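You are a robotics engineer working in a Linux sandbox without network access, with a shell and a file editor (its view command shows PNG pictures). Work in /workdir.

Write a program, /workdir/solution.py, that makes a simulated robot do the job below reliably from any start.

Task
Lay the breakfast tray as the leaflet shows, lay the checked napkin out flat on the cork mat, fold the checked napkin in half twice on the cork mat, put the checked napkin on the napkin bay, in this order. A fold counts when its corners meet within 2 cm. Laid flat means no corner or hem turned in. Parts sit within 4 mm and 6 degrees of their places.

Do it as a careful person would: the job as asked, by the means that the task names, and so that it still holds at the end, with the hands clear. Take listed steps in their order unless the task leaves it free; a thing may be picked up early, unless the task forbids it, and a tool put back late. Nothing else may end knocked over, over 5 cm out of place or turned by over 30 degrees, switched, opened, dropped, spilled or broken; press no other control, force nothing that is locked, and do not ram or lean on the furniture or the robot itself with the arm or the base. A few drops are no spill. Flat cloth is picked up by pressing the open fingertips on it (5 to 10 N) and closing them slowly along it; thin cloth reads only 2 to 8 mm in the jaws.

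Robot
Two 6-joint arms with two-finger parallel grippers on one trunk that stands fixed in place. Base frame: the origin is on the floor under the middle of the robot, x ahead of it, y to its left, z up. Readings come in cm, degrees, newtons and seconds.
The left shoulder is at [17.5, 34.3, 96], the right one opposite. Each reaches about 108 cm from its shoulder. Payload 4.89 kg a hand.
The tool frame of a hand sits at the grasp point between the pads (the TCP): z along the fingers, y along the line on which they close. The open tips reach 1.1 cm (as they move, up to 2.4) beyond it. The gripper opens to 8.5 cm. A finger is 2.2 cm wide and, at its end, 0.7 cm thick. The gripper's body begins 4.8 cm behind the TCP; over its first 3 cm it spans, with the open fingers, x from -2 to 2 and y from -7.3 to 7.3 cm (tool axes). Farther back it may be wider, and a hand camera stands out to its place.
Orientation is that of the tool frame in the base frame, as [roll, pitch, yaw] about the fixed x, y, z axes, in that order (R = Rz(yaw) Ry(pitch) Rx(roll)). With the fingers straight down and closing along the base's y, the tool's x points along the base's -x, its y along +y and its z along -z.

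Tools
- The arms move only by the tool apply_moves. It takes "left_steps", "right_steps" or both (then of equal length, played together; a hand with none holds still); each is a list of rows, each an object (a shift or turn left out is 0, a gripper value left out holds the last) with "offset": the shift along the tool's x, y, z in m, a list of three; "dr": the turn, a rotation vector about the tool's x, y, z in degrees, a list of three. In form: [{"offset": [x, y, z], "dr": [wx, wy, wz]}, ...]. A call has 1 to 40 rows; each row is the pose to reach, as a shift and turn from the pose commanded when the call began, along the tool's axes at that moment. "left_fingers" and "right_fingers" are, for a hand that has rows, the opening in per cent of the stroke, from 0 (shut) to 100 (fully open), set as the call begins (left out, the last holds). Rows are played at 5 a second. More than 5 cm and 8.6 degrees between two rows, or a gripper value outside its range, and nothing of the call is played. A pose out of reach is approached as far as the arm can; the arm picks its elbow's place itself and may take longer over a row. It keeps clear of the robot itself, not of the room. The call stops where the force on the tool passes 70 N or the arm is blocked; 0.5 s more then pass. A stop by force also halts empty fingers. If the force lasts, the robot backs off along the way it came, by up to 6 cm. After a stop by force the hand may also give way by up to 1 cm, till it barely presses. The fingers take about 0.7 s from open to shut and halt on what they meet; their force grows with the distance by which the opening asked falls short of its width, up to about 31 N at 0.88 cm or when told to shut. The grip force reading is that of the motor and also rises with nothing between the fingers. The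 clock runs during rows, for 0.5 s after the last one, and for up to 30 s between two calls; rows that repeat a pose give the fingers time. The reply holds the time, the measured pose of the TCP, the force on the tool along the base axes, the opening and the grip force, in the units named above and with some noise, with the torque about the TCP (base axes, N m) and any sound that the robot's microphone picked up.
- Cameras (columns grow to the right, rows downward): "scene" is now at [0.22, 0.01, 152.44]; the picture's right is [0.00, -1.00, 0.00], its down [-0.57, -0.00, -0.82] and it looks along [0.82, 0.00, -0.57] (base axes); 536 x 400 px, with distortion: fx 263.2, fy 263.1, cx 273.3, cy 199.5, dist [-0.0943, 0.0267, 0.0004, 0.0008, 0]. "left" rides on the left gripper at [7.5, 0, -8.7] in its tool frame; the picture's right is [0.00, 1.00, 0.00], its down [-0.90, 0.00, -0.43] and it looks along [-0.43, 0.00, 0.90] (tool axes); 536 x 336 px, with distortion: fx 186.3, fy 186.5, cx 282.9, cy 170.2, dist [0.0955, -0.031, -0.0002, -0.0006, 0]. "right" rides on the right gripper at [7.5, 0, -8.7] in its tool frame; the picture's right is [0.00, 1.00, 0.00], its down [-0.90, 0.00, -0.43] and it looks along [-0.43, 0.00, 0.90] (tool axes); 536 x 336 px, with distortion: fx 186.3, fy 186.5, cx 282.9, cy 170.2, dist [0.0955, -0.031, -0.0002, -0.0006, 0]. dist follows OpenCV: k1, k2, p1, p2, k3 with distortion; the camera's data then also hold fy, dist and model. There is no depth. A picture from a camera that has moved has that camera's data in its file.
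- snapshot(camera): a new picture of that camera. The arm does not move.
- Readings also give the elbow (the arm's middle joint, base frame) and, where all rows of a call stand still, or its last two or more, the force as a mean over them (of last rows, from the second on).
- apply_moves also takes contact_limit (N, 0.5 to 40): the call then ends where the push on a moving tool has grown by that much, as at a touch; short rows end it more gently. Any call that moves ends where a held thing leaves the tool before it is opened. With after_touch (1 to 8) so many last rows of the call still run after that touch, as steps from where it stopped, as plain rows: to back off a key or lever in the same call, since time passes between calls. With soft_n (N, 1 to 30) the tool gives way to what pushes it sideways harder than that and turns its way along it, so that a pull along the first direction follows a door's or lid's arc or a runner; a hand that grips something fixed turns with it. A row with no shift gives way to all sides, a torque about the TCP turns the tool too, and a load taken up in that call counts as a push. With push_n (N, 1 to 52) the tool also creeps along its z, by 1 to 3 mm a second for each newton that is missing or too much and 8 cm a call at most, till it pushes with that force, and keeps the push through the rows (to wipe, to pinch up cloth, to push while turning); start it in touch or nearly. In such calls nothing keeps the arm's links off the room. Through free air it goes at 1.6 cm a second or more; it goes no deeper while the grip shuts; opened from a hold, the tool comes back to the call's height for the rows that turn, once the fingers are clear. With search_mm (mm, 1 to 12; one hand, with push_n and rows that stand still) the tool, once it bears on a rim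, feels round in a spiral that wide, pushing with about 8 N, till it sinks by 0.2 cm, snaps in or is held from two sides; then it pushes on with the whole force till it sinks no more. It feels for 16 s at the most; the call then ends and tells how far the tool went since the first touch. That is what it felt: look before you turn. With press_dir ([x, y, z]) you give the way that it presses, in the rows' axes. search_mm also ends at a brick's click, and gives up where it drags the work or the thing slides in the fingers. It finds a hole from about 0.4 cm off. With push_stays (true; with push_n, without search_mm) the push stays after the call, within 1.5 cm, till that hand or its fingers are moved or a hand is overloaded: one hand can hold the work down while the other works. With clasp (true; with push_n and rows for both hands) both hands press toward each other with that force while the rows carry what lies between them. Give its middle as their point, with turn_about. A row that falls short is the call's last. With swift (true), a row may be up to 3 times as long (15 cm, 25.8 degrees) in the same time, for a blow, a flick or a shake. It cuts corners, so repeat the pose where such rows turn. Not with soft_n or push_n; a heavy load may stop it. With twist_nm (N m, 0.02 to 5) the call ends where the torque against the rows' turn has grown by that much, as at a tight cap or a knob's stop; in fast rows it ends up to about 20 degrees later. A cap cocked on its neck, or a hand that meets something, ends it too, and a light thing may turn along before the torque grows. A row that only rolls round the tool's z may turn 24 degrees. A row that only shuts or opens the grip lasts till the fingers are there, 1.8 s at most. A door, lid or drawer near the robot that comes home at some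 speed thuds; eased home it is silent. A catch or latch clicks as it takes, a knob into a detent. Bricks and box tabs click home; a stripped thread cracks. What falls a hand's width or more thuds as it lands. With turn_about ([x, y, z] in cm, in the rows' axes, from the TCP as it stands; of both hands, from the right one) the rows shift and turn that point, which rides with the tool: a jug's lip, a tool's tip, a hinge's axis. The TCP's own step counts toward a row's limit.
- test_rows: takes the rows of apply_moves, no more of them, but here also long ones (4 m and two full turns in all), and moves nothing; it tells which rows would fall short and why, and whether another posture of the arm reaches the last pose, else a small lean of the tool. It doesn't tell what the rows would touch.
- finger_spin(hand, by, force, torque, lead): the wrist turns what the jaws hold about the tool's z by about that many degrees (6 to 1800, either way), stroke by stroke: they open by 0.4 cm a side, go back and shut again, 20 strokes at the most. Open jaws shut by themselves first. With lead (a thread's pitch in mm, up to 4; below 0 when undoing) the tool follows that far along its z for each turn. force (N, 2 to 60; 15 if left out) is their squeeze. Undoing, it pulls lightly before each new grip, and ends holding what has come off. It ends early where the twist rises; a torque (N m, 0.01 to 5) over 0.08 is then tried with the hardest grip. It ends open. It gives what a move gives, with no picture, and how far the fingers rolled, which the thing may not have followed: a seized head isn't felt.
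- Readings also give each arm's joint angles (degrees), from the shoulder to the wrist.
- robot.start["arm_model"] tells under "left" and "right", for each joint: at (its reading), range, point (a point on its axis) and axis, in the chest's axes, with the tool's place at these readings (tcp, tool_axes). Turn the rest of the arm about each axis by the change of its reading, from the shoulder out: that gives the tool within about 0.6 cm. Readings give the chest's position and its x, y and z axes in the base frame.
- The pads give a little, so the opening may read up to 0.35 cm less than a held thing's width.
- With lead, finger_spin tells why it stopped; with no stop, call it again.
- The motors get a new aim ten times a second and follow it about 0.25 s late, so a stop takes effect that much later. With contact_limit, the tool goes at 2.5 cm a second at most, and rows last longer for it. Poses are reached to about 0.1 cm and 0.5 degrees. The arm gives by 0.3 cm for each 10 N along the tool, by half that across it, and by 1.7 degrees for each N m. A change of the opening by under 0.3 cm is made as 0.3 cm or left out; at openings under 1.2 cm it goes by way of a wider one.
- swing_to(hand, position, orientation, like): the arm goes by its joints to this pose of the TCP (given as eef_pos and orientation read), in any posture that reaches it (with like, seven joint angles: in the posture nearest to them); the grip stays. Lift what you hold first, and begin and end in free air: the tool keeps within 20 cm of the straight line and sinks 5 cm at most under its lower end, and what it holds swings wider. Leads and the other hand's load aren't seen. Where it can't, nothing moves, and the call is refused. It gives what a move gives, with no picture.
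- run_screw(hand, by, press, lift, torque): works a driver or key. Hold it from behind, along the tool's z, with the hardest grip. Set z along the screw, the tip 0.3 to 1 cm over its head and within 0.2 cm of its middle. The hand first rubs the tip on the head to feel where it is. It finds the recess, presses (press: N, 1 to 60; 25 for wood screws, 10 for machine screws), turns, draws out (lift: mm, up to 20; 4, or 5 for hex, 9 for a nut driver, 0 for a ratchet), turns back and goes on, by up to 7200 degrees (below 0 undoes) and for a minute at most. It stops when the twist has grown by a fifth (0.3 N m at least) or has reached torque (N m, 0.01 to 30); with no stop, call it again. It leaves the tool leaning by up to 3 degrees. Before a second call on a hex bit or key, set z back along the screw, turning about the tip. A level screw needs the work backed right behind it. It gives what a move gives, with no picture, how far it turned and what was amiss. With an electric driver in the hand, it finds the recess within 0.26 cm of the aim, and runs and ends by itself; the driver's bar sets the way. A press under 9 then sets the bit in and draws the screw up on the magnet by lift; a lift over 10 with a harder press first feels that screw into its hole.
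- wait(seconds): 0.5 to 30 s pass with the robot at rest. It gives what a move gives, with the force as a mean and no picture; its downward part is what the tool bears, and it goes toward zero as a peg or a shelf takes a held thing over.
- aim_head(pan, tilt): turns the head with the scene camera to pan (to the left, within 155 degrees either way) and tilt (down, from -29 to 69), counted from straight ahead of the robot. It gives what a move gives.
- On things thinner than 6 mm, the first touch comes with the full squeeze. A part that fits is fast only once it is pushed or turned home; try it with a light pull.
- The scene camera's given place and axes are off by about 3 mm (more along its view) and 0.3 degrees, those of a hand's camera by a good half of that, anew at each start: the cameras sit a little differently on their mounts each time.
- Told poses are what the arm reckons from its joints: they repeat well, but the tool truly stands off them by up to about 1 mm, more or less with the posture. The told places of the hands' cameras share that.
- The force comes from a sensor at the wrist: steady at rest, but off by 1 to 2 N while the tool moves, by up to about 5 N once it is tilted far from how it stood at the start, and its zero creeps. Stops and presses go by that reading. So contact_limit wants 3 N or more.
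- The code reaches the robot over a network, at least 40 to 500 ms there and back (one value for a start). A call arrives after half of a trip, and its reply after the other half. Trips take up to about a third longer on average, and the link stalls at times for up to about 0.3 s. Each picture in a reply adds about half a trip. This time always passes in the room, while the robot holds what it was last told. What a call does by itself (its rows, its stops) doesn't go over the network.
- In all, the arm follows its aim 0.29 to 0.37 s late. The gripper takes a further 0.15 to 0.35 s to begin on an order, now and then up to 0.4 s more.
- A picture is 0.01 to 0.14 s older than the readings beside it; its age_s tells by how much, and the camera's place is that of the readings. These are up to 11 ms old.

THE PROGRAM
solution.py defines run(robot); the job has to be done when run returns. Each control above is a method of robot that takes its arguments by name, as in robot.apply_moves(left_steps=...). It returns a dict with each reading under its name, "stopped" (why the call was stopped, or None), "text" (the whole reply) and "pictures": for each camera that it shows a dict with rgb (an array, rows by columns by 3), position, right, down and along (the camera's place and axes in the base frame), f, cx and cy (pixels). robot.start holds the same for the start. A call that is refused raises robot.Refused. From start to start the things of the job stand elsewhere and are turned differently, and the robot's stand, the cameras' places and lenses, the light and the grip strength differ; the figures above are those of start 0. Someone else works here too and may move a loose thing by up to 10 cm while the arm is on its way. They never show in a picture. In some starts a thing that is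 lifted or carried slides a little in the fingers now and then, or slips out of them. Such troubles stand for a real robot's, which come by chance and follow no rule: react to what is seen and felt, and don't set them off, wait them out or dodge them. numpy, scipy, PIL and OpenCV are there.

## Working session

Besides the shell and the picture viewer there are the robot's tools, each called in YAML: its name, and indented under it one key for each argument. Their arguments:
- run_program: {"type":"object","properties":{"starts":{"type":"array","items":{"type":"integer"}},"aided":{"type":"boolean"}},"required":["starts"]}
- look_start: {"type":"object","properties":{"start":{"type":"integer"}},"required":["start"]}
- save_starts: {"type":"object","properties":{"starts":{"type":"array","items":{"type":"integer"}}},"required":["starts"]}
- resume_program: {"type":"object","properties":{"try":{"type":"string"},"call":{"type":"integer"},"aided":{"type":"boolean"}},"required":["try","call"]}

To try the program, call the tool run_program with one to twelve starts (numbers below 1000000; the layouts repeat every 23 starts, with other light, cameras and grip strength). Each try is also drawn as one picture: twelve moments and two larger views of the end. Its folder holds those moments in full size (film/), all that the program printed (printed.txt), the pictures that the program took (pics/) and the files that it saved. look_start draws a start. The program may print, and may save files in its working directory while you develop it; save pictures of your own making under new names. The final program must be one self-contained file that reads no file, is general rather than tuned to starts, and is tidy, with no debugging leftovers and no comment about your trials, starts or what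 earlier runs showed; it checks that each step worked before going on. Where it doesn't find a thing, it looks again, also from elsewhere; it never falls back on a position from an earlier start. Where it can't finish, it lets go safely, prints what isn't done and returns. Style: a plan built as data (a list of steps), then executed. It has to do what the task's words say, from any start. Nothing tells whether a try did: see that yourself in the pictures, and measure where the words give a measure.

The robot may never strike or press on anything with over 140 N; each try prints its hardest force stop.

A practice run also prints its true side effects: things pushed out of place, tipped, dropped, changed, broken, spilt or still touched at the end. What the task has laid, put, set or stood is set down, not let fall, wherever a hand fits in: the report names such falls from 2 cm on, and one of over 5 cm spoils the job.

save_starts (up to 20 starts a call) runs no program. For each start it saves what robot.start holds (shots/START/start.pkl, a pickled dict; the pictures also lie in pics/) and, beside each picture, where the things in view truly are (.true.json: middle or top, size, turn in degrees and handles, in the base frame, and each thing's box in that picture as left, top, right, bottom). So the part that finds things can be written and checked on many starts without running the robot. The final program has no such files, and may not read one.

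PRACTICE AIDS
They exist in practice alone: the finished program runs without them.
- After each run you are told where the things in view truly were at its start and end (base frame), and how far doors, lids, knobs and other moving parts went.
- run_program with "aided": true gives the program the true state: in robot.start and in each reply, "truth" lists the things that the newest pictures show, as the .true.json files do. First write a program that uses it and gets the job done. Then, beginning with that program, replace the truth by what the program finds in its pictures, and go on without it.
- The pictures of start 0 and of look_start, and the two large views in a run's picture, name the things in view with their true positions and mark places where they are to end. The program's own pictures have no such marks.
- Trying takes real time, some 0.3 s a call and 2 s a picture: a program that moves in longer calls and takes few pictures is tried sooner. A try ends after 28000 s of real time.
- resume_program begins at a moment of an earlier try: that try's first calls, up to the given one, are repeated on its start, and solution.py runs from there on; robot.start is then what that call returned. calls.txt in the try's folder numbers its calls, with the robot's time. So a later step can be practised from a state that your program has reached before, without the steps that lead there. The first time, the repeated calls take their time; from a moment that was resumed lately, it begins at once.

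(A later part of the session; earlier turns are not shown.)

```bash
sed -n 1320,1720p /workdir/solution.py
```

```text
        stroke = [(2 * depth + 2.2, 7), (2 * depth + 2.2, 0.1), (0.3, 0.1), (0.3, 5)]
        options = []
        for hand, roll, turn in product(HANDS, (0, 90, 180, 270), (-30, 0, 30)):
            way = radial(hand, place)
            yaw = wrap(heading(inward) + 90 + roll, way)
            for tilt in range(0, 61, 4):
                poses = [tips_at(pose(np.zeros(3), yaw, tilt * unit(way + turn)), place + s * inward, z)
                         for s, z in stroke]
                if all(reaches(hand, q) for q in poses[::-1]):
                    if min(self.table.room(q) for q in poses) > 0.9:
                        cost = (tilt + roll % 180 / 4 + abs(yaw - way) / 15
                                + 0.1 * length(self.body.at(hand)[:2] - place))
                        options.append((cost, hand, poses))
                    break
        if not options:
            return False
        _, hand, poses = min(options, key=lambda o: o[0])
        self.alone(hand, within_reach(hand, moved(poses[0], 3 * UP)), 0)
        self.body.move({hand: [poses[0], moved(poses[1], 1.5 * UP)]}, step=3)
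        self.body.move({hand: poses[1:3]}, step=0.7, rest=1)
        self.body.move({hand: [moved(poses[2], 1.0 * UP), poses[3]]}, {hand: 2.0}, step=0.7)
        return True

    def smooth(self, quad, leeway):
        """Looks at each corner from close by and turns back what is turned in; tells whether all is flat.

        From above a tip that is turned in looks like one that only stands up, so one that the fingers have bent is
        combed once to be sure. A standing tip springs back; leeway is how much more of that will do."""
        drift = np.zeros(2)
        for k, hand, bent in ((0, "left", True), (1, "left", False), (3, "right", True), (2, "right", False)):
            inward, before, first = quad.inward[k], np.inf, None
            for combed in range(5):
                tip = quad.tips[k] + drift
                yaw = wrap(heading(inward) + 90, radial(hand, tip), 180)
                self.alone(hand, view_pose(hand, np.r_[tip + 2 * inward, TABLE_Z], 24, yaw), STROKE)
                view = ClothView(self.body.snap(hand), self.table.mat, tip + 5 * inward, 14.0, 0.08)
                flaws = view.flaws(tip, inward) if view.area > 60 else None
                if flaws is None:
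                    return False
                first = flaws[0][1] - drift if first is None else first
                drift = flaws[0][1] - first
                limits = (DOUBTFUL_TIP if bent and not combed else TIP_FLAW, HEM_FLAW, HEM_FLAW)
                excess = [flaw[0] - most for flaw, most in zip(flaws, limits)]
                worst = max(flaw[0] - most for flaw, most in zip(flaws, (TIP_FLAW, HEM_FLAW, HEM_FLAW)))
                stuck, before = combed == 4 or worst > before - 0.1, worst
                if max(excess) < leeway * stuck:
                    break
                if (stuck and combed > 1) or not self.comb(*flaws[np.argmax(excess)]):
                    return False
        return self.is_on_mat(quad.tips + drift)

    def is_on_mat(self, points):
        return np.abs(points - self.table.mat).max() < MAT_HALF

    def clear_bay(self):
        """Takes a napkin that has come unfolded in the bay back to the mat."""
        view = self.look_in_bay()
        if view.area > 80:
            q = tips_at(pose(np.zeros(3)), view.middle, 1.5)
            self.body.move({"left": moved(q, 8 * UP)})
            self.pinch({"left": q})
            self.body.move({"left": moved(q, [-6, 0, 28])})
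            self.set_free()

    def lay_by_hem(self, grips):
        self.take(grips)
        if not self.lay_down():
            raise Trouble("the hands did not hold one hem")

    def spread(self):
        """Lays the napkin down again and again till it is flat; a way that has just failed is not repeated."""
        if self.table.napkin is not None:
            self.clear_bay()
        tried_hem, failed, leeway = False, False, 0.1
        while self.body.has_time():
            view = self.survey()
            quad = view.quad() if view.area > 0.87 * NAPKIN ** 2 else None
            whole = quad and quad.sides.min() > NAPKIN - 1.6 and self.is_on_mat(quad.tips)
            try:
                if whole and not failed:
                    tried_hem = False
                    if self.smooth(quad, leeway):
                        return
                    view, leeway = self.survey(), min(0.5, leeway + 0.15)
                    quad = view.quad()
                if quad and not (tried_hem and failed):
                    grips = self.hem_grips(quad.corner(1), quad.corner(2))
                else:
                    grips = None if tried_hem else self.free_hem(view)
                tried_hem, failed = bool(grips), False
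                if grips:
                    self.lay_by_hem(grips)
                else:
                    self.open_heap(view)
            except Trouble as trouble:
                print(f"laying the napkin out anew: {trouble}")
                failed = True
                self.set_free()
        raise Trouble("the napkin does not come to lie flat")


# ---------------------------------------------------------------- folding the napkin

TABLE_EDGE = -22.8      # from the mat's middle
LINE_GRIP, HEM_GRIP = 13.3, 5.5     # each hand's distance from the cloth's middle, for the first and the second fold
LEVEL_DIP, SCOOP_GAP, LINE_GAP = 10.0, 4.6, 2.7
LAYER_GAPS = {2: (0.04, 0.23), 4: (0.25, 0.6)}      # what the jaws read on so many layers
SHEET, STRIP, SQUARE = np.array([[31.1, 31.1], [15.7, 31.1], [15.9, 15.7]])


def line_poses(centre, height, way=0.0, tilt=0.0, splay=0):
    """Both hands on a line across the heading way, leaning that way by tilt.

    For reach each may lean toward the other by up to splay, which keeps its two tips level; then both lean on."""
    for lean in np.arange(tilt, 50, 2.0):
        poses = {}
        for hand, inward in product(HANDS, range(splay, -1, -2)):
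            outward = SIDE[hand] * unit(way + 90)
            q = tips_at(pose(np.zeros(3), way - 90 * SIDE[hand], lean * unit(way) - inward * outward),
                        centre + LINE_GRIP * outward, height)
            if reaches(hand, q, ARM_REACH - 0.3):
                poses[hand] = q
        if len(poses) == 2:
            return poses
    raise Trouble(f"the arms do not reach the napkin at {centre.round()}")


def hem_pose(hand, spot, height, dip, way=0.0, skew=0.0):
    """The pose for a hem that lies between the fingers; the cloth runs from them along the heading way, down by dip."""
    yaw = -90 * SIDE[hand]
    for d in dip + np.arange(50.0) * np.sign(33 - dip):
        r = Rot.from_euler("ZYZ", [way, d, skew], degrees=True).as_matrix() @ axes(pose(np.zeros(3), yaw, (90, 0)))
        q = posed(np.r_[spot, TABLE_Z + height] - tip_reach(0) * r[:, 2], r, yaw + way)
        if reaches(hand, q):
            return q
    raise Trouble(f"the {hand} arm does not reach the napkin at {np.round(spot)}")


def both_at_hem(centre, height, dip, way=0.0):
    return {h: hem_pose(h, centre + SIDE[h] * HEM_GRIP * unit(way + 90), height, dip, way, -12 * SIDE[h])
            for h in HANDS}


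def left_at_hem(spot, height, dip, way=0.0):
    return {"left": hem_pose("left", spot, height, dip, way, -way)}


def noses(grip, edge, back, height, dip=LEVEL_DIP, gap=SCOOP_GAP):
    """A grip's poses, with the foremost corner of each lower fingertip that far back from the edge and that high."""
    poses = grip(edge - [back + 1, 0], height + 1, dip)
    for q in poses.values():
        r = axes(q)
        nose = r @ [1.1 * np.sign(r[0, 0]), -gap / 2 * np.sign(r[2, 1]), tip_reach(gap)]
        q[[0, 2]] = edge[0] - back - nose[0], TABLE_Z + height - nose[2]
    return poses


def way_under(grip, edge):
    """A grip's way from above the table's edge to in front of it, the lower fingers below the top."""
    return [grip(edge, 15, 55)] + [noses(grip, edge, *p) for p in ((3.5, 5, 30), (3.5, -1, 18), (2.8, -2.9))]


class Folding(ClothWork):
    """One layer is pinched off the mat; several are taken by their faces where they overhang the table's edge."""

    def edge_at(self, y, room):
        """The place on the table's edge that is nearest to y, but no farther than room from the mat's middle."""
        table = self.table
        return np.array([table.edge, np.clip(y, table.mat[1] - room, table.mat[1] + room)])

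    def feel_edge(self):
        """Finds the face of the table's edge by touch."""
        body = self.body
        self.table.edge = self.table.mat[0] + TABLE_EDGE
        edge = self.edge_at(20, 18)
        way = way_under(left_at_hem, edge) + [noses(left_at_hem, edge, 1.3, -2.0)]
        self.alone("left", way[0]["left"], SCOOP_GAP)
        body.move(together(way), rest=1)
        touched = body.go(noses(left_at_hem, edge, -1.2, -2.0), step=0.15, contact_limit=3.5)
        self.table.edge += body.at("left")[0] - way[-1]["left"][0] - 1.3
        body.move(together(way[-2::-1]))
        if not touched:
            raise Trouble("the table's edge is not to be felt")

    def see_as(self, size, near, short_by=0.0):
        """A view of the napkin; it has to lie as a rectangle of that size, less what may overhang."""
        for again in (False, True):
            near = self.survey().middle if again else near
            view = self.look("left", near, 12 + size.max(), 0, 0.14 * SHEET.prod() / size.prod())
            if view.area > 0.6 * size.prod():
                quad = view.quad()
                excess = quad.sides - np.tile(size[::-1], 2)
                if (excess.max() < 1.6 and (excess + [0, short_by, 0, short_by]).min() > -1.6
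                        and quad.short.max() < 2.4 + short_by):
                    return view
        raise Undone("the napkin does not lie as it should")

    def take_line(self, middle, way):
        """Pinches the cloth at two points of the line of checks that runs through middle, across the heading way."""
        body, empty = self.body, HANDS
        body.raise_to(HANDS, TABLE_Z + 11)
        body.move({h: within_reach(h, moved(q, [-4, 10 * SIDE[h], 0])) for h, q in line_poses(middle, 11, way).items()})
        for push, gap in ((PINCH_PUSH, LINE_GAP), (9.5, LINE_GAP), (9.5, PINCH_GAP)):
            body.move({h: line_poses(middle, 6, way, splay=24)[h] for h in empty}, {h: STROKE for h in empty}, rest=2)
            poses = {}
            for h in empty:
                spot = middle + SIDE[h] * (LINE_GRIP - 1) * unit(way + 90)
                shift = ClothView(body.snap(h), self.table.mat, spot, 12, 0.07).on_line(spot, way, 4) - spot
                poses[h] = moved(line_poses(middle, 0, way, splay=24)[h], shift)
            self.pinch(poses, push=push, gap=gap)
            empty = [h for h in HANDS if not self.holds(h)]
            if not empty:
                return
        raise Trouble("the fingers do not catch the cloth")

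    def fold_once(self):
        """Lifts the napkin by its middle line, hangs it in front of the table, and draws it back on over the edge."""
        body, view = self.body, self.see_as(SHEET, self.table.mat - [4, 2])
        way, edge, hang = view.grain(), self.edge_at(-8, 4), (NAPKIN - PINCH_GAP) / 2
        middle, front = view.on_line(view.on_line(view.middle, way, 12), way + 90, 12), edge - [4.2, 0]
        self.take_line(middle, way)
        body.move(together([line_poses(middle, z, way, splay=24) for z in (3, 9)] + [
            line_poses(middle + s * (front - middle), hang + z, way * (1 - s))
            for s, z in ((0.1, 1), (0.4, 3), (0.7, 3), (1, 3))]), step=3)
        body.move(line_poses(front, hang - 6), step=3, rest=2)
        self.check_grip()
        body.move(together([line_poses(edge + [s, 0], z, 0, tilt) for s, z, tilt in
                            ((1.3, hang - 7, -10), (8.3, 3, -25), (hang + 2.8, 1.0, -35))]), step=2, rest=1)
        body.stay(HANDS, 2.2, rows=4)
        body.go({h: within_reach(h, moved(body.at(h), [4, 0, 5.5])) for h in HANDS}, step=1.8)
        self.table.napkin = edge + [10, 0]

    def slide(self, start, legs):
        """Presses on the napkin with the open fingers and moves it as a whole; a leg is (place, turn)."""
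        body = self.body
        q = tips_at(pose(np.zeros(3)), start)
        shifts = [np.r_[place - start, 0, turn, 0, 0] for place, turn in legs]
        hand = next((h for h in HANDS if all(reaches(h, moved(q + shift, 7 * UP)) for shift in [0] + shifts)), None)
        if hand is None:
            raise Undone("no hand reaches the napkin to slide it")
        self.alone(hand, moved(q, 7 * UP), STROKE)
        body.move({hand: moved(q, -0.8 * UP)}, step=2, rest=1)
        body.stay([hand], rows=4, push_n=5)
        body.move({hand: [body.at(hand) + shift for shift in shifts]}, step=1.2, rest=1, push_n=5)
        body.move({hand: moved(body.at(hand), 6 * UP)})

    def turn_strip(self):
        """Slides the strip round, so that one of its ends points to the table's edge."""
        view = self.see_as(STRIP, self.table.napkin)
        start, end = view.quad().middle, self.edge_at(0, 12) + [NAPKIN / 2 + 2, 0]
        self.slide(start, [(np.array([end[0], start[1]]), 0), (end, -90 - view.grain())])
        self.table.napkin = end

    def overhang(self, size, edge, over):
        """Slides the near hem that far over the edge; returns its middle, as if it did not droop, and its heading."""
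        goal, depth = edge - [over, 0], size[0]
        for slid in range(5):
            view = self.see_as(size, self.table.napkin, 3.0 + over)
            quad, way = view.quad(), view.grain()
            if not slid and abs(quad.sides[1::2].mean() - size[0]) < 1.0:
                depth = (size[0] + quad.sides[1::2].mean()) / 2
            hem = quad.tips[[0, 3]].mean(0) - depth * unit(way)
            if abs(hem[0] - goal[0]) + size[1] / 2 * abs(unit(way)[1]) < 0.4 + 0.1 * slid and abs(hem[1] - goal[1]) < 2:
                return hem, way
            self.slide(hem + 7 * unit(way), [(goal + [7, 0] + 0.15 * unit(heading(goal - hem)), -way)])
            self.table.napkin = goal + [size[0] / 2, 0]
        raise Undone("the napkin does not slide to the table's edge")

    def take_hem(self, grip, edge, layers):
        """Scoops the drooping hem up with the lower fingers of a grip, and shuts them on all its layers."""
        body, way = self.body, way_under(grip, edge)
        hands, (least, most) = list(way[0]), LAYER_GAPS[layers]
        scoop = [noses(grip, edge, *p) for p in ((0.35, -2.9), (0.35, -1.8), (0.6, -1.2), (0.8, -0.2), (0.3, -0.1))]
        body.move(together(way), {h: SCOOP_GAP for h in hands}, rest=1)
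        body.move(together(scoop), step=0.5, rest=1)
        body.move(noses(grip, edge, 0.3, 0.5, gap=0), {h: 0 for h in hands}, step=0.3, rest=2)
        body.stay(hands, 0, rows=3)
        if not all(least < body.gap(h) < most for h in hands):
            body.move(scoop[-1], {h: SCOOP_GAP for h in hands}, step=0.3, rest=2)
            body.move(together(way[-2::-1]), step=2)
            raise Trouble(f"the fingers do not hold {layers} layers")

    def hem_corner(self, hand, near):
        """Where the near hem and the side of the cloth meet, on that hand's side."""
        view = ClothView(self.body.snap(hand), self.table.mat, near, 11.0, 0.07, 0.2)
        x, y = ((view.outline(view.cloth) - near) * [1, SIDE[hand]]).T if view.area else np.zeros((2, 0))
        hem = x[(x < 4.5) & (y < -2) & (y > -6.5)]
        side = y[(np.abs(x - np.median(hem) - 3) < 1.5) & (y > -4)] if len(hem) else []
        if not len(side):
            raise Trouble("the napkin's lower hem is not to be seen")
        return near + [np.median(hem), SIDE[hand] * np.median(side)]

    def fold_again(self):
        """Takes the strip's near end, draws the other onto the mat over the edge, and brings the first back over it."""
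        body, edge = self.body, self.edge_at(0, 12)
        hem, askew = self.overhang(STRIP[::-1], edge, 2.0)
        edge[1] = hem[1]

        def follow(points, step, origin=edge, way=0.0):
            body.move(together([both_at_hem(origin + s * unit(way), z, dip, way) for s, z, dip in points]),
                      step=step, rest=2)
            self.check_grip()

        ready = both_at_hem(edge, 15, 55)
        body.move({"left": ready["left"], "right": moved(ready["right"], [0, -14, 0])})
        self.take_hem(both_at_hem, edge, 2)
        depth = np.mean([(body.at(h)[:3] + tip_reach(0) * axes(body.at(h))[:, 2])[0] for h in HANDS]) - hem[0]
        follow([(0, 4, 25), (1, 14, 60), (0, 27, 90), (-4, 31, 90), (-4, 23, 90)], 3.5)
        follow([(3, 22, 90), (12, 19, 90), (22.5, 17, 90), (21.5, 12.5, 80), (15.5, 7.5, 60)], 2.3)
        left, right = (self.hem_corner(h, edge + [4.5, SIDE[h] * STRIP[0] / 2]) for h in HANDS)
        way, lower = heading(left - right) - 90, (left + right) / 2
        follow([(4, 3.5, 45), (0, 1.6, 35)], 1.5, lower + depth * unit(way), way - askew)
        self.let_go(HANDS, 1.8)
        self.table.napkin = lower + [NAPKIN / 4, 0]

    def carry_to_bay(self):
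        """The left hand takes the four corners together, hangs the napkin by them and lays it along its diagonal."""
        body, bay, edge = self.body, self.table.on_tray(BAY), self.edge_at(min(-4, self.table.mat[1] + 8), 12)
        edge[1] = self.overhang(SQUARE, edge, 2.3)[0][1] + SQUARE[1] / 2 - 2.0
        self.take_hem(left_at_hem, edge, 4)
        end, out = bay + (SQUARE / 2 - 2.0) * [-1, 1] + [0.6, 0], unit(-45)
        hanging = [(edge, 4, 25, -20), (edge + [5, -3], 14, 60, -45),
                   (edge + [10, -2], 22.5, 85, -45), (end + 20 * out, 22.5, 85, -45)]
        laying = [(end + 16 * out, 15, 75, -45), (end + 7 * out, 6, 58, -35), (end, 2.0, 62, -20)]
        body.move(together([left_at_hem(*p) for p in hanging]), step=2.5, rest=3)
        self.check_grip(["left"])
        body.move(together([left_at_hem(*p) for p in laying]), step=2, rest=1)
        self.let_go(["left"], 1.8)

    def check_bay(self):
        view = self.look_in_bay()
        quad = view.quad() if view.area > 0.8 * SQUARE.prod() else None
        if (quad is None or abs(np.median(quad.sides) - SQUARE.mean()) > 2
                or length(quad.middle - self.table.on_tray(BAY)) > 3.5):
            raise Undone("the napkin does not lie folded in the bay")


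# ---------------------------------------------------------------- the plan

@dataclass(eq=False)
class Step:
    what: str
    worker: type
    action: callable
    args: tuple = ()
    tries: int = 3              # in a row
    back_to: "Step" = None      # where to go on if the step's work is undone, or its tries are used up


LEAFLET = [(SALT, "far right"), (GLASS, "far left"), (POT, "near right"), (CUP, "near left"), (LID, POT), (EGG, CUP)]
SPREAD = Step("lay the napkin out flat", Spreading, Spreading.spread, tries=2)
PLAN = [
    Step("find the tray, the mat and the parts", TrayWork, TrayWork.find_tray),
    *(Step(f"lay the {part.name} on the tray", TrayWork, TrayWork.lay, (part, place), tries=6)
      for part, place in LEAFLET),
    Step("feel for the table's edge", Folding, Folding.feel_edge),
    SPREAD,
    Step("fold the napkin in half", Folding, Folding.fold_once, back_to=SPREAD),
    Step("turn the folded napkin", Folding, Folding.turn_strip, back_to=SPREAD),
    Step("fold the napkin in half again", Folding, Folding.fold_again, back_to=SPREAD),
    Step("look where the tray stands", TrayWork, TrayWork.find_boards),
    Step("put the napkin on the napkin bay", Folding, Folding.carry_to_bay, back_to=SPREAD),
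    Step("check the napkin in the bay", Folding, Folding.check_bay, back_to=SPREAD),
]
FRESH_STARTS = 3


def attempt(what, action, *args):
    """Runs an action; returns what went wrong, or None."""
    try:
        action(*args)
    except Exception as mishap:
        print(f"{what}: {mishap}")
        return mishap


def run(robot):
    body, table = Body(robot), Table()
    workers = {kind: kind(body, table) for kind in (TrayWork, Spreading, Folding)}
    index = failures = restarts = 0
    while index < len(PLAN):
        step = PLAN[index]
        mishap = attempt(step.what, step.action, workers[step.worker], *step.args)
        if mishap is None:
            index, failures = index + 1, 0
            continue
        attempt("let go", workers[step.worker].set_free)
        failures += 1
        if isinstance(mishap, Undone) or failures == step.tries:
            if step.back_to is None or restarts == FRESH_STARTS:
                break
            index, failures, restarts = PLAN.index(step.back_to), 0, restarts + 1
    attempt("clear the hands", body.park)
    print("Not done: " + "; ".join(step.what for step in PLAN[index:]) if index < len(PLAN) else "The job is done.")
```

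run_program:
  starts: [1000,1001,1002,1003,1004,1005,1006,1007,1008,1009,1010,1011]

```text
start 1000: the program ran to its end; ended at 1107 s after 538 calls; force stops 0; side effects: none; picture: runs/054_start1000/film.png
truly, at the start (base frame, cm): juice glass middle [97.5, 46.0, 78.2], turned 0.0 degrees; salt shaker middle [92.5, 39.5, 77.6], turned 0.0 degrees; marmalade pot middle [87.0, 46.2, 76.6], turned 0.0 degrees; egg cup middle [76.8, 46.5, 76.3], turned 0.0 degrees; marmalade pot lid middle [84.6, 39.7, 75.8], turned -177.0 degrees; boiled egg middle [70.0, 40.5, 77.5], turned 0.0 degrees; checked napkin middle [89.7, -10.0, 76.1], its own corners [[84.1, -10.3, 74.1], [93.7, -17.2, 74.3], [87.4, -14.0, 78.7], [81.4, -1.3, 74.1]], 17% lying open; cork mat top [85.0, -12.0, 74.0], turned -90.0 degrees; napkin bay top [76.6, 22.5, 74.6], turned -90.0 degrees; breakfast tray middle [85.0, 22.5, 74.9], turned -90.0 degrees; crockery tray middle [84.0, 43.5, 75.0], turned -90.0 degrees
truly, at the end (base frame, cm): juice glass middle [99.4, 27.3, 78.4], turned -9.0 degrees; salt shaker middle [99.6, 17.3, 77.8], turned -13.0 degrees; marmalade pot middle [91.1, 17.6, 76.8], turned -49.0 degrees; egg cup middle [90.7, 27.6, 76.5], turned -14.0 degrees; marmalade pot lid middle [91.2, 17.6, 79.8], turned 169.0 degrees; boiled egg middle [90.7, 27.6, 79.9], turned -9.0 degrees; checked napkin middle [76.1, 22.9, 74.9], its own corners [[68.9, 30.9, 75.1], [69.1, 31.0, 75.5], [68.9, 30.1, 75.6], [70.2, 29.6, 75.5]], 26% lying open; cork mat top [85.0, -12.0, 74.0], turned -90.0 degrees; napkin bay top [76.6, 22.5, 74.6], turned -90.0 degrees
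fold the napkin in half again: the fingers do not hold 2 layers
fold the napkin in half again: the fingers do not hold 2 layers
fold the napkin in half again: the fingers do not hold 2 layers
The job is done.

start 1001: the program ran to its end; ended at 521 s after 258 calls; force stops 0; side effects: none; picture: runs/054_start1001/film.png
truly, at the start (base frame, cm): juice glass middle [98.3, 46.6, 78.2], turned -2.0 degrees; salt shaker middle [93.0, 40.4, 77.6], turned -2.0 degrees; marmalade pot middle [87.8, 47.3, 76.6], turned -2.0 degrees; egg cup middle [77.7, 48.0, 76.3], turned -2.0 degrees; marmalade pot lid middle [82.1, 41.6, 75.8], turned -2.0 degrees; boiled egg middle [70.6, 42.3, 77.5], turned -2.0 degrees; checked napkin middle [85.2, -8.5, 76.1], its own corners [[79.6, -5.0, 74.1], [85.5, -16.5, 74.1], [85.2, -8.3, 79.8], [81.5, 2.7, 74.1]], 18% lying open; cork mat top [85.0, -12.0, 74.0], turned -90.0 degrees; napkin bay top [76.6, 22.5, 74.6], turned -90.0 degrees
truly, at the end (base frame, cm): juice glass middle [99.2, 27.3, 78.4], turned -14.0 degrees; salt shaker middle [99.6, 17.3, 77.8], turned -16.0 degrees; marmalade pot middle [91.1, 17.5, 76.8], turned -22.0 degrees; egg cup middle [90.7, 27.5, 76.5], turned -7.0 degrees; marmalade pot lid middle [91.2, 17.4, 79.8], turned -18.0 degrees; boiled egg middle [90.7, 27.5, 79.9], turned -12.0 degrees; checked napkin middle [76.0, 22.8, 74.9], its own corners [[68.9, 30.4, 75.0], [68.8, 30.8, 75.1], [68.7, 30.5, 74.7], [69.2, 30.2, 75.2]], 26% lying open; cork mat top [85.0, -12.0, 74.0], turned -90.0 degrees; napkin bay top [76.6, 22.5, 74.6], turned -90.0 degrees
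The job is done.

start 1002: the program ran to its end; ended at 1825 s after 735 calls; force stops 0; side effects: none; picture: runs/054_start1002/film.png
truly, at the start (base frame, cm): juice glass middle [98.3, 56.1, 78.2], turned 1.0 degrees; salt shaker middle [93.4, 49.5, 77.6], turned 1.0 degrees; marmalade pot middle [87.8, 56.1, 76.6], turned 1.0 degrees; egg cup middle [77.6, 56.3, 76.3], turned 1.0 degrees; marmalade pot lid middle [80.9, 48.6, 75.9], turned -132.0 degrees; boiled egg middle [70.9, 50.2, 77.5], turned 1.0 degrees; checked napkin middle [82.4, 3.3, 76.3], its own corners [[77.6, 3.1, 74.4], [86.3, -5.2, 74.3], [80.0, 0.6, 78.4], [76.8, 12.9, 74.1]], 16% lying open; cork mat top [85.0, -2.0, 74.0], turned -90.0 degrees; napkin bay top [76.6, 32.5, 74.6], turned -90.0 degrees; breakfast tray middle [85.0, 32.5, 74.9], turned -90.0 degrees; crockery tray middle [84.9, 53.4, 75.0], turned -89.0 degrees
truly, at the end (base frame, cm): juice glass middle [99.3, 37.3, 78.4], turned -10.0 degrees; salt shaker middle [99.5, 27.3, 77.8], turned -13.0 degrees; marmalade pot middle [91.1, 27.5, 76.8], turned -18.0 degrees; egg cup middle [90.8, 37.5, 76.5], turned -14.0 degrees; marmalade pot lid middle [91.1, 27.6, 79.8], turned -147.0 degrees; boiled egg middle [90.8, 37.5, 79.9], turned -9.0 degrees; checked napkin middle [82.7, -3.4, 74.2], its own corners [[67.7, 13.0, 74.3], [96.9, 9.5, 74.8], [97.7, -18.5, 75.0], [67.5, -17.8, 74.1]], 96% lying open; cork mat top [85.0, -2.0, 74.0], turned -90.0 degrees; napkin bay top [76.6, 32.5, 74.6], turned -90.0 degrees
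laying the napkin out anew: the napkin is not in the fingers
laying the napkin out anew: the napkin is not in the fingers
lay the napkin out flat: the napkin does not come to lie flat
lay the napkin out flat: the napkin does not come to lie flat
Not done: lay the napkin out flat; fold the napkin in half; turn the folded napkin; fold the napkin in half again; look where the tray stands; put the napkin on the napkin bay; check the napkin in the bay

start 1003: the program ran to its end; ended at 296 s after 138 calls; force stops 0; side effects: none; picture: runs/054_start1003/film.png
truly, at the start (base frame, cm): juice glass middle [97.5, 51.4, 78.2], turned -3.0 degrees; salt shaker middle [92.1, 45.2, 77.6], turned -3.0 degrees; marmalade pot middle [87.0, 52.2, 76.6], turned -3.0 degrees; egg cup middle [76.8, 53.0, 76.3], turned -3.0 degrees; marmalade pot lid middle [79.2, 46.3, 75.8], turned -17.0 degrees; boiled egg middle [69.7, 47.4, 77.5], turned -3.0 degrees; checked napkin middle [80.5, -8.6, 75.9], its own corners [[73.4, -9.7, 74.1], [84.7, -15.5, 74.2], [92.5, -10.3, 74.1], [70.7, -0.6, 74.1]], 26% lying open; cork mat top [85.0, -7.0, 74.0], turned -90.0 degrees; napkin bay top [76.6, 27.5, 74.6], turned -90.0 degrees
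truly, at the end (base frame, cm): juice glass middle [97.2, 50.3, 78.2], turned -5.0 degrees; salt shaker middle [96.6, 44.4, 75.8], turned -161.0 degrees; marmalade pot middle [86.8, 51.4, 76.6], turned -5.0 degrees; egg cup middle [76.7, 52.6, 76.3], turned -5.0 degrees; marmalade pot lid middle [78.8, 45.7, 75.8], turned -18.0 degrees; boiled egg middle [69.4, 47.2, 77.5], turned -5.0 degrees; checked napkin middle [80.5, -8.6, 75.9], its own corners [[73.4, -9.7, 74.1], [84.7, -15.5, 74.2], [92.5, -10.3, 74.1], [70.7, -0.6, 74.1]], 26% lying open; cork mat top [85.0, -7.0, 74.0], turned -90.0 degrees; napkin bay top [76.6, 27.5, 74.6], turned -90.0 degrees
lay the salt shaker on the tray: stopped in row 7 (left hand): the held thing left the tool; the commanded pose is now the measured one
lay the salt shaker on the tray: the salt shaker is not between the fingers
lay the salt shaker on the tray: the fingers met something on the way to the salt shaker
lay the salt shaker on the tray: the fingers met something on the way to the salt shaker
lay the salt shaker on the tray: the fingers met something on the way to the salt shaker
lay the salt shaker on the tray: the fingers met something on the way to the salt shaker
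Not done: lay the salt shaker on the tray; lay the juice glass on the tray; lay the marmalade pot on the tray; lay the egg cup on the tray; lay the marmalade pot lid on the tray; lay the boiled egg on the tray; feel for the table's edge; lay the napkin out flat; fold the napkin in half; turn the folded napkin; fold the napkin in half again; look where the tray stands; put the napkin on the napkin bay; check the napkin in the bay

start 1004: the program ran to its end; ended at 585 s after 244 calls; force stops 0; side effects: none; picture: runs/054_start1004/film.png
truly, at the start (base frame, cm): juice glass middle [103.3, 46.8, 78.2], turned -6.0 degrees; salt shaker middle [97.7, 40.8, 77.6], turned -6.0 degrees; marmalade pot middle [92.9, 48.1, 76.6], turned -6.0 degrees; egg cup middle [86.2, 50.8, 76.3], turned -64.0 degrees; marmalade pot lid middle [86.8, 42.7, 75.8], turned -6.0 degrees; boiled egg middle [75.4, 44.1, 77.5], turned -6.0 degrees; checked napkin middle [84.9, -15.3, 75.9], its own corners [[78.8, -13.3, 74.1], [86.0, -24.9, 74.3], [79.8, -18.8, 78.5], [82.1, -2.4, 74.1]], 19% lying open; cork mat top [90.0, -12.0, 74.0], turned -90.0 degrees; napkin bay top [81.6, 22.5, 74.6], turned -90.0 degrees; breakfast tray middle [90.0, 22.5, 74.9], turned -90.0 degrees
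truly, at the end (base frame, cm): juice glass middle [104.3, 27.3, 78.4], turned -17.0 degrees; salt shaker middle [104.6, 17.3, 77.8], turned -19.0 degrees; marmalade pot middle [96.1, 17.4, 76.8], turned -26.0 degrees; egg cup middle [95.7, 27.4, 76.5], turned -70.0 degrees; marmalade pot lid middle [96.1, 17.4, 79.8], turned -22.0 degrees; boiled egg middle [95.7, 27.4, 79.9], turned -16.0 degrees; checked napkin middle [81.0, 23.2, 74.9], its own corners [[73.6, 30.6, 75.3], [74.0, 30.8, 75.2], [73.9, 30.7, 74.7], [74.0, 30.4, 75.3]], 26% lying open; cork mat top [90.0, -12.0, 74.0], turned -90.0 degrees; napkin bay top [81.6, 22.5, 74.6], turned -90.0 degrees
The job is done.

start 1005: the program ran to its end; ended at 586 s after 282 calls; force stops 0; side effects: none; picture: runs/054_start1005/film.png
truly, at the start (base frame, cm): juice glass middle [98.8, 53.7, 78.2], turned -3.0 degrees; salt shaker middle [93.5, 47.5, 77.6], turned -3.0 degrees; marmalade pot middle [88.4, 54.4, 76.6], turned -3.0 degrees; egg cup middle [78.2, 55.3, 76.3], turned -3.0 degrees; marmalade pot lid middle [78.3, 47.7, 75.9], turned -46.0 degrees; boiled egg middle [71.1, 49.6, 77.5], turned -3.0 degrees; checked napkin middle [87.3, -9.0, 76.0], its own corners [[81.8, -8.3, 74.1], [92.4, -15.2, 74.4], [85.8, -11.3, 77.8], [79.1, -0.2, 74.1]], 17% lying open; cork mat top [85.0, -7.0, 74.0], turned -90.0 degrees; napkin bay top [76.6, 27.5, 74.6], turned -90.0 degrees
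truly, at the end (base frame, cm): juice glass middle [99.2, 32.3, 78.4], turned -15.0 degrees; salt shaker middle [99.5, 22.2, 77.8], turned -18.0 degrees; marmalade pot middle [91.0, 22.4, 76.8], turned -25.0 degrees; egg cup middle [90.6, 32.4, 76.5], turned -51.0 degrees; marmalade pot lid middle [91.1, 22.4, 79.8], turned -64.0 degrees; boiled egg middle [90.6, 32.4, 79.9], turned -16.0 degrees; checked napkin middle [76.0, 27.2, 75.1], its own corners [[69.3, 34.5, 75.6], [69.4, 35.1, 75.3], [68.7, 35.3, 75.2], [70.6, 33.8, 75.9]], 26% lying open; cork mat top [85.0, -7.0, 74.0], turned -90.0 degrees; napkin bay top [76.6, 27.5, 74.6], turned -90.0 degrees
The job is done.

start 1006: the program ran to its end; ended at 511 s after 259 calls; force stops 0; side effects: none; picture: runs/054_start1006/film.png
truly, at the start (base frame, cm): juice glass middle [98.9, 54.9, 78.2], turned 4.0 degrees; salt shaker middle [94.3, 48.1, 77.6], turned 4.0 degrees; marmalade pot middle [88.4, 54.5, 76.6], turned 4.0 degrees; egg cup middle [78.2, 54.1, 76.3], turned 4.0 degrees; marmalade pot lid middle [83.3, 48.2, 75.8], turned 4.0 degrees; boiled egg middle [71.8, 47.7, 77.5], turned 4.0 degrees; checked napkin middle [81.4, -12.1, 76.0], its own corners [[75.5, -11.5, 74.1], [86.2, -18.6, 74.1], [77.9, -12.5, 79.0], [72.6, -4.4, 74.1]], 17% lying open; cork mat top [85.0, -7.0, 74.0], turned -90.0 degrees; napkin bay top [76.6, 27.5, 74.6], turned -90.0 degrees
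truly, at the end (base frame, cm): juice glass middle [99.3, 32.1, 78.4], turned -10.0 degrees; salt shaker middle [99.6, 22.2, 77.8], turned -14.0 degrees; marmalade pot middle [91.0, 22.5, 76.8], turned -21.0 degrees; egg cup middle [90.7, 32.5, 76.5], turned -2.0 degrees; marmalade pot lid middle [91.1, 22.4, 79.8], turned -14.0 degrees; boiled egg middle [90.7, 32.5, 79.9], turned -8.0 degrees; checked napkin middle [76.0, 28.0, 74.9], its own corners [[68.9, 35.2, 75.6], [69.0, 35.9, 74.7], [69.2, 36.0, 74.9], [68.8, 35.3, 74.8]], 26% lying open; cork mat top [85.0, -7.0, 74.0], turned -90.0 degrees; napkin bay top [76.6, 27.5, 74.6], turned -90.0 degrees
lay the marmalade pot on the tray: stopped in row 5 (left hand): the held thing left the tool; the commanded pose is now the measured one
The job is done.

start 1007: the program ran to its end; ended at 515 s after 242 calls; force stops 0; side effects: none; picture: runs/054_start1007/film.png
truly, at the start (base frame, cm): juice glass middle [98.9, 60.7, 78.2], turned 2.0 degrees; salt shaker middle [94.2, 54.0, 77.6], turned 2.0 degrees; marmalade pot middle [88.4, 60.4, 76.6], turned 2.0 degrees; egg cup middle [78.2, 60.3, 76.3], turned 2.0 degrees; marmalade pot lid middle [83.2, 54.3, 75.8], turned 2.0 degrees; boiled egg middle [71.7, 54.0, 77.5], turned 2.0 degrees; checked napkin middle [82.7, 4.1, 75.8], its own corners [[78.1, 8.1, 74.3], [84.1, -4.2, 74.3], [79.5, 1.4, 78.1], [77.2, 15.2, 74.1]], 19% lying open; napkin bay top [76.6, 37.5, 74.6], turned -90.0 degrees
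truly, at the end (base frame, cm): juice glass middle [99.3, 42.3, 78.4], turned -8.0 degrees; salt shaker middle [99.6, 32.3, 77.8], turned -11.0 degrees; marmalade pot middle [91.1, 32.5, 76.8], turned -17.0 degrees; egg cup middle [90.7, 42.5, 76.5], turned -2.0 degrees; marmalade pot lid middle [91.1, 32.5, 79.8], turned -13.0 degrees; boiled egg middle [90.7, 42.5, 79.9], turned -8.0 degrees; checked napkin middle [76.1, 38.1, 74.9], its own corners [[69.0, 45.5, 75.2], [69.0, 45.9, 75.2], [68.7, 45.6, 74.7], [69.4, 45.2, 75.3]], 26% lying open; cork mat top [85.0, 3.0, 74.0], turned -90.0 degrees; napkin bay top [76.6, 37.5, 74.6], turned -90.0 degrees
The job is done.

start 1008: the program ran to its end; ended at 545 s after 252 calls; force stops 0; side effects: none; picture: runs/054_start1008/film.png
truly, at the start (base frame, cm): juice glass middle [97.7, 40.4, 78.2], turned -6.0 degrees; salt shaker middle [92.0, 34.5, 77.6], turned -6.0 degrees; marmalade pot middle [87.2, 41.8, 76.6], turned -6.0 degrees; egg cup middle [78.7, 43.5, 76.3], turned 167.0 degrees; marmalade pot lid middle [78.9, 35.9, 75.8], turned 5.0 degrees; boiled egg middle [69.7, 38.0, 77.5], turned -6.0 degrees; checked napkin middle [82.1, -14.7, 75.9], its own corners [[76.4, -14.1, 74.1], [86.2, -22.4, 74.2], [79.3, -19.0, 76.4], [74.5, -4.8, 74.2]], 17% lying open; cork mat top [85.0, -17.0, 74.0], turned -90.0 degrees; napkin bay top [76.6, 17.5, 74.6], turned -90.0 degrees; breakfast tray middle [85.0, 17.5, 74.9], turned -90.0 degrees
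truly, at the end (base frame, cm): juice glass middle [99.3, 22.3, 78.4], turned -17.0 degrees; salt shaker middle [99.6, 12.4, 77.8], turned -19.0 degrees; marmalade pot middle [91.1, 12.5, 76.8], turned -26.0 degrees; egg cup middle [90.6, 22.5, 76.5], turned -167.0 degrees; marmalade pot lid middle [91.1, 12.4, 79.8], turned -9.0 degrees; boiled egg middle [90.6, 22.5, 79.9], turned -16.0 degrees; checked napkin middle [76.0, 18.0, 74.9], its own corners [[68.9, 25.3, 75.2], [69.0, 26.0, 75.3], [68.9, 25.9, 75.0], [69.4, 25.4, 75.3]], 26% lying open; cork mat top [85.0, -17.0, 74.0], turned -90.0 degrees; napkin bay top [76.6, 17.5, 74.6], turned -90.0 degrees
The job is done.

start 1009: the program ran to its end; ended at 497 s after 243 calls; force stops 0; side effects: none; picture: runs/054_start1009/film.png
truly, at the start (base frame, cm): juice glass middle [97.9, 49.9, 78.2], turned 2.0 degrees; salt shaker middle [93.1, 43.3, 77.6], turned 2.0 degrees; marmalade pot middle [87.4, 49.8, 76.6], turned 2.0 degrees; egg cup middle [77.2, 49.8, 76.3], turned 2.0 degrees; marmalade pot lid middle [82.1, 43.8, 75.8], turned 2.0 degrees; boiled egg middle [70.6, 43.7, 77.5], turned 2.0 degrees; checked napkin middle [90.1, -8.4, 76.0], its own corners [[84.8, -6.1, 74.1], [89.3, -18.0, 74.3], [89.4, -2.3, 76.9], [89.7, 4.5, 74.1]], 20% lying open; cork mat top [85.0, -7.0, 74.0], turned -90.0 degrees; napkin bay top [76.6, 27.5, 74.6], turned -90.0 degrees; breakfast tray middle [85.0, 27.5, 74.9], turned -90.0 degrees; crockery tray middle [84.5, 47.1, 75.0], turned -88.0 degrees
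truly, at the end (base frame, cm): juice glass middle [99.3, 32.3, 78.4], turned -9.0 degrees; salt shaker middle [99.6, 22.4, 77.8], turned -12.0 degrees; marmalade pot middle [91.0, 22.5, 76.8], turned -17.0 degrees; egg cup middle [90.6, 32.5, 76.5], turned -12.0 degrees; marmalade pot lid middle [91.0, 22.5, 79.8], turned -13.0 degrees; boiled egg middle [90.6, 32.5, 79.9], turned -7.0 degrees; checked napkin middle [75.8, 27.8, 74.9], its own corners [[68.7, 35.5, 75.0], [68.9, 35.8, 75.1], [68.9, 35.6, 74.7], [69.1, 35.3, 75.2]], 26% lying open; cork mat top [85.0, -7.0, 74.0], turned -90.0 degrees; napkin bay top [76.6, 27.5, 74.6], turned -90.0 degrees
The job is done.

start 1010: the program ran to its end; ended at 695 s after 334 calls; force stops 0; side effects: none; picture: runs/054_start1010/film.png
truly, at the start (base frame, cm): juice glass middle [98.4, 39.6, 78.2], turned 0.0 degrees; salt shaker middle [93.4, 33.1, 77.6], turned 0.0 degrees; marmalade pot middle [87.9, 39.9, 76.6], turned 0.0 degrees; egg cup middle [76.3, 42.0, 76.3], turned 79.0 degrees; marmalade pot lid middle [82.4, 34.0, 75.8], turned 0.0 degrees; boiled egg middle [70.9, 34.2, 77.5], turned 0.0 degrees; checked napkin middle [83.0, -19.9, 76.0], its own corners [[77.8, -16.4, 74.1], [83.7, -28.6, 74.3], [79.5, -22.9, 78.0], [79.0, -9.0, 74.1]], 17% lying open; cork mat top [85.0, -17.0, 74.0], turned -90.0 degrees; napkin bay top [76.6, 17.5, 74.6], turned -90.0 degrees
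truly, at the end (base frame, cm): juice glass middle [99.3, 22.2, 78.4], turned -11.0 degrees; salt shaker middle [99.6, 12.3, 77.8], turned -21.0 degrees; marmalade pot middle [91.0, 12.5, 76.8], turned -18.0 degrees; egg cup middle [90.6, 22.5, 76.5], turned 66.0 degrees; marmalade pot lid middle [91.0, 12.4, 79.8], turned -13.0 degrees; boiled egg middle [90.6, 22.5, 79.9], turned -7.0 degrees; checked napkin middle [76.0, 17.9, 74.9], its own corners [[69.0, 26.0, 74.7], [69.5, 24.9, 75.4], [68.5, 25.3, 75.3], [69.1, 25.9, 75.5]], 26% lying open; cork mat top [85.0, -17.0, 74.0], turned -90.0 degrees; napkin bay top [76.6, 17.5, 74.6], turned -90.0 degrees
fold the napkin in half: the napkin does not lie as it should
The job is done.

start 1011: the program ran to its end; ended at 538 s after 242 calls; force stops 0; side effects: none; picture: runs/054_start1011/film.png
truly, at the start (base frame, cm): juice glass middle [98.5, 58.2, 78.2], turned 4.0 degrees; salt shaker middle [94.0, 51.3, 77.6], turned 4.0 degrees; marmalade pot middle [88.0, 57.6, 76.6], turned 4.0 degrees; egg cup middle [77.8, 57.1, 76.3], turned 4.0 degrees; marmalade pot lid middle [83.0, 51.3, 75.8], turned 4.0 degrees; boiled egg middle [71.5, 50.7, 77.5], turned 4.0 degrees; checked napkin middle [83.1, 4.0, 76.0], its own corners [[77.6, 4.3, 74.1], [88.3, -3.8, 74.4], [82.1, -2.2, 78.1], [74.8, 13.9, 74.1]], 18% lying open; cork mat top [85.0, -2.0, 74.0], turned -90.0 degrees; napkin bay top [76.6, 32.5, 74.6], turned -90.0 degrees; crockery tray middle [85.2, 54.7, 75.0], turned -86.0 degrees; breakfast tray middle [85.0, 32.5, 74.9], turned -90.0 degrees
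truly, at the end (base frame, cm): juice glass middle [99.3, 37.2, 78.4], turned -8.0 degrees; salt shaker middle [99.5, 27.4, 77.8], turned -11.0 degrees; marmalade pot middle [91.1, 27.6, 76.8], turned -17.0 degrees; egg cup middle [90.7, 37.5, 76.5], turned -1.0 degrees; marmalade pot lid middle [91.2, 27.6, 79.8], turned -12.0 degrees; boiled egg middle [90.7, 37.5, 79.9], turned -7.0 degrees; checked napkin middle [76.2, 33.1, 74.9], its own corners [[68.8, 40.5, 75.1], [69.0, 40.8, 75.2], [68.6, 40.2, 74.7], [69.4, 39.9, 75.2]], 26% lying open; cork mat top [85.0, -2.0, 74.0], turned -90.0 degrees; napkin bay top [76.6, 32.5, 74.6], turned -90.0 degrees
The job is done.
```

```bash
cd /workdir; cp solution.py dev/final054.py; ls runs/054_start1003 runs/054_start1003/pics | head -80; cat runs/054_start1003/calls.txt | cut -c1-220 | sed -n 1,140p
```

```text
runs/054_start1003:
calls.txt
film
film.png
pics
printed.txt
solution.py

runs/054_start1003/pics:
000_left.json
000_left.png
000_right.json
000_right.png
000_scene.json
000_scene.png
003_scene.json
003_scene.png
005_left.json
005_left.png
008_left.json
008_left.png
010_left.json
010_left.png
013_left.json
013_left.png
015_left.json
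015_left.png
018_left.json
018_left.png
020_left.json
020_left.png
024_left.json
024_left.png
032_left.json
032_left.png
035_left.json
035_left.png
037_left.json
037_left.png
040_left.json
040_left.png
042_left.json
042_left.png
045_left.json
045_left.png
047_left.json
047_left.png
050_left.json
050_left.png
053_left.json
053_left.png
056_left.json
056_left.png
060_left.json
060_left.png
065_left.json
065_left.png
067_left.json
067_left.png
070_left.json
070_left.png
072_left.json
072_left.png
075_left.json
075_left.png
077_left.json
077_left.png
080_left.json
080_left.png
082_left.json
082_left.png
085_left.json
085_left.png
092_left.json
092_left.png
095_left.json
095_left.png
097_left.json
097_left.png
099_left.json
1 3.0 s apply_moves
2 4.4 s aim_head
3 4.7 s snapshot
4 9.1 s apply_moves
5 9.3 s snapshot
6 12.1 s apply_moves
7 12.4 s snapshot
8 15.3 s apply_moves
9 15.6 s snapshot
10 19.9 s apply_moves
11 20.1 s snapshot
12 23.0 s apply_moves
13 23.3 s snapshot
14 26.2 s apply_moves
15 26.5 s snapshot
16 30.5 s apply_moves
17 30.8 s snapshot
18 33.4 s apply_moves
19 36.3 s apply_moves
20 36.6 s snapshot
21 39.3 s apply_moves
22 41.3 s apply_moves
23 43.5 s apply_moves
24 44.6 s apply_moves
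25 47.5 s apply_moves
26 47.8 s snapshot
27 50.5 s apply_moves
28 50.8 s snapshot
29 53.7 s apply_moves
30 54.0 s snapshot
31 58.3 s apply_moves
32 58.6 s snapshot
33 61.5 s apply_moves
34 61.7 s snapshot
35 64.6 s apply_moves
36 64.9 s snapshot
37 68.8 s apply_moves
38 69.1 s snapshot
39 72.4 s apply_moves
40 72.6 s snapshot
41 77.6 s apply_moves
42 77.9 s snapshot
43 86.3 s apply_moves
44 86.6 s snapshot
45 89.6 s apply_moves
46 93.7 s apply_moves
47 94.1 s snapshot
48 96.6 s apply_moves
49 98.1 s apply_moves
50 101.6 s apply_moves
51 101.8 s snapshot
52 104.5 s apply_moves
53 104.8 s snapshot
54 107.7 s apply_moves
55 108.0 s snapshot
56 112.4 s apply_moves
57 112.7 s snapshot
58 115.6 s apply_moves
59 115.9 s snapshot
60 118.4 s apply_moves
61 118.7 s snapshot
62 122.0 s apply_moves
63 122.2 s snapshot
64 127.3 s apply_moves
65 127.6 s snapshot
66 136.3 s apply_moves
67 136.6 s snapshot
68 138.7 s apply_moves
69 142.7 s apply_moves
70 145.2 s apply_moves
71 146.4 s apply_moves
72 149.9 s apply_moves
73 150.2 s snapshot
74 152.9 s apply_moves
75 153.3 s snapshot
76 156.2 s apply_moves
77 156.5 s snapshot
78 160.8 s apply_moves
79 161.0 s snapshot
80 163.9 s apply_moves
81 164.1 s snapshot
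82 166.6 s apply_moves
83 166.9 s snapshot
84 170.1 s apply_moves
85 170.4 s snapshot
86 175.4 s apply_moves
87 175.7 s snapshot
88 185.4 s apply_moves
89 185.7 s snapshot
90 187.9 s apply_moves
91 191.8 s apply_moves
92 194.1 s apply_moves
93 195.4 s apply_moves
94 198.8 s apply_moves
95 199.1 s snapshot
96 201.7 s apply_moves
97 202.0 s snapshot
98 204.9 s apply_moves
99 205.2 s snapshot
100 209.5 s apply_moves
101 209.8 s snapshot
102 212.7 s apply_moves
103 212.9 s snapshot
104 215.4 s apply_moves
105 215.7 s snapshot
106 218.9 s apply_moves
107 219.2 s snapshot
108 224.2 s apply_moves
109 224.4 s snapshot
110 234.1 s apply_moves
111 234.4 s snapshot
112 236.5 s apply_moves
113 240.7 s apply_moves
114 243.0 s apply_moves
115 244.3 s apply_moves
116 247.7 s apply_moves
117 248.0 s snapshot
118 250.7 s apply_moves
119 251.0 s snapshot
120 254.0 s apply_moves
121 254.3 s snapshot
122 258.5 s apply_moves
123 258.8 s snapshot
124 261.7 s apply_moves
125 262.0 s snapshot
126 264.5 s apply_moves
127 264.7 s snapshot
128 268.0 s apply_moves
129 268.3 s snapshot
130 273.3 s apply_moves
131 273.6 s snapshot
132 282.1 s apply_moves
133 282.4 s snapshot
134 284.4 s apply_moves
135 288.4 s apply_moves
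136 290.8 s apply_moves
137 292.5 s apply_moves
138 296.2 s apply_moves
```

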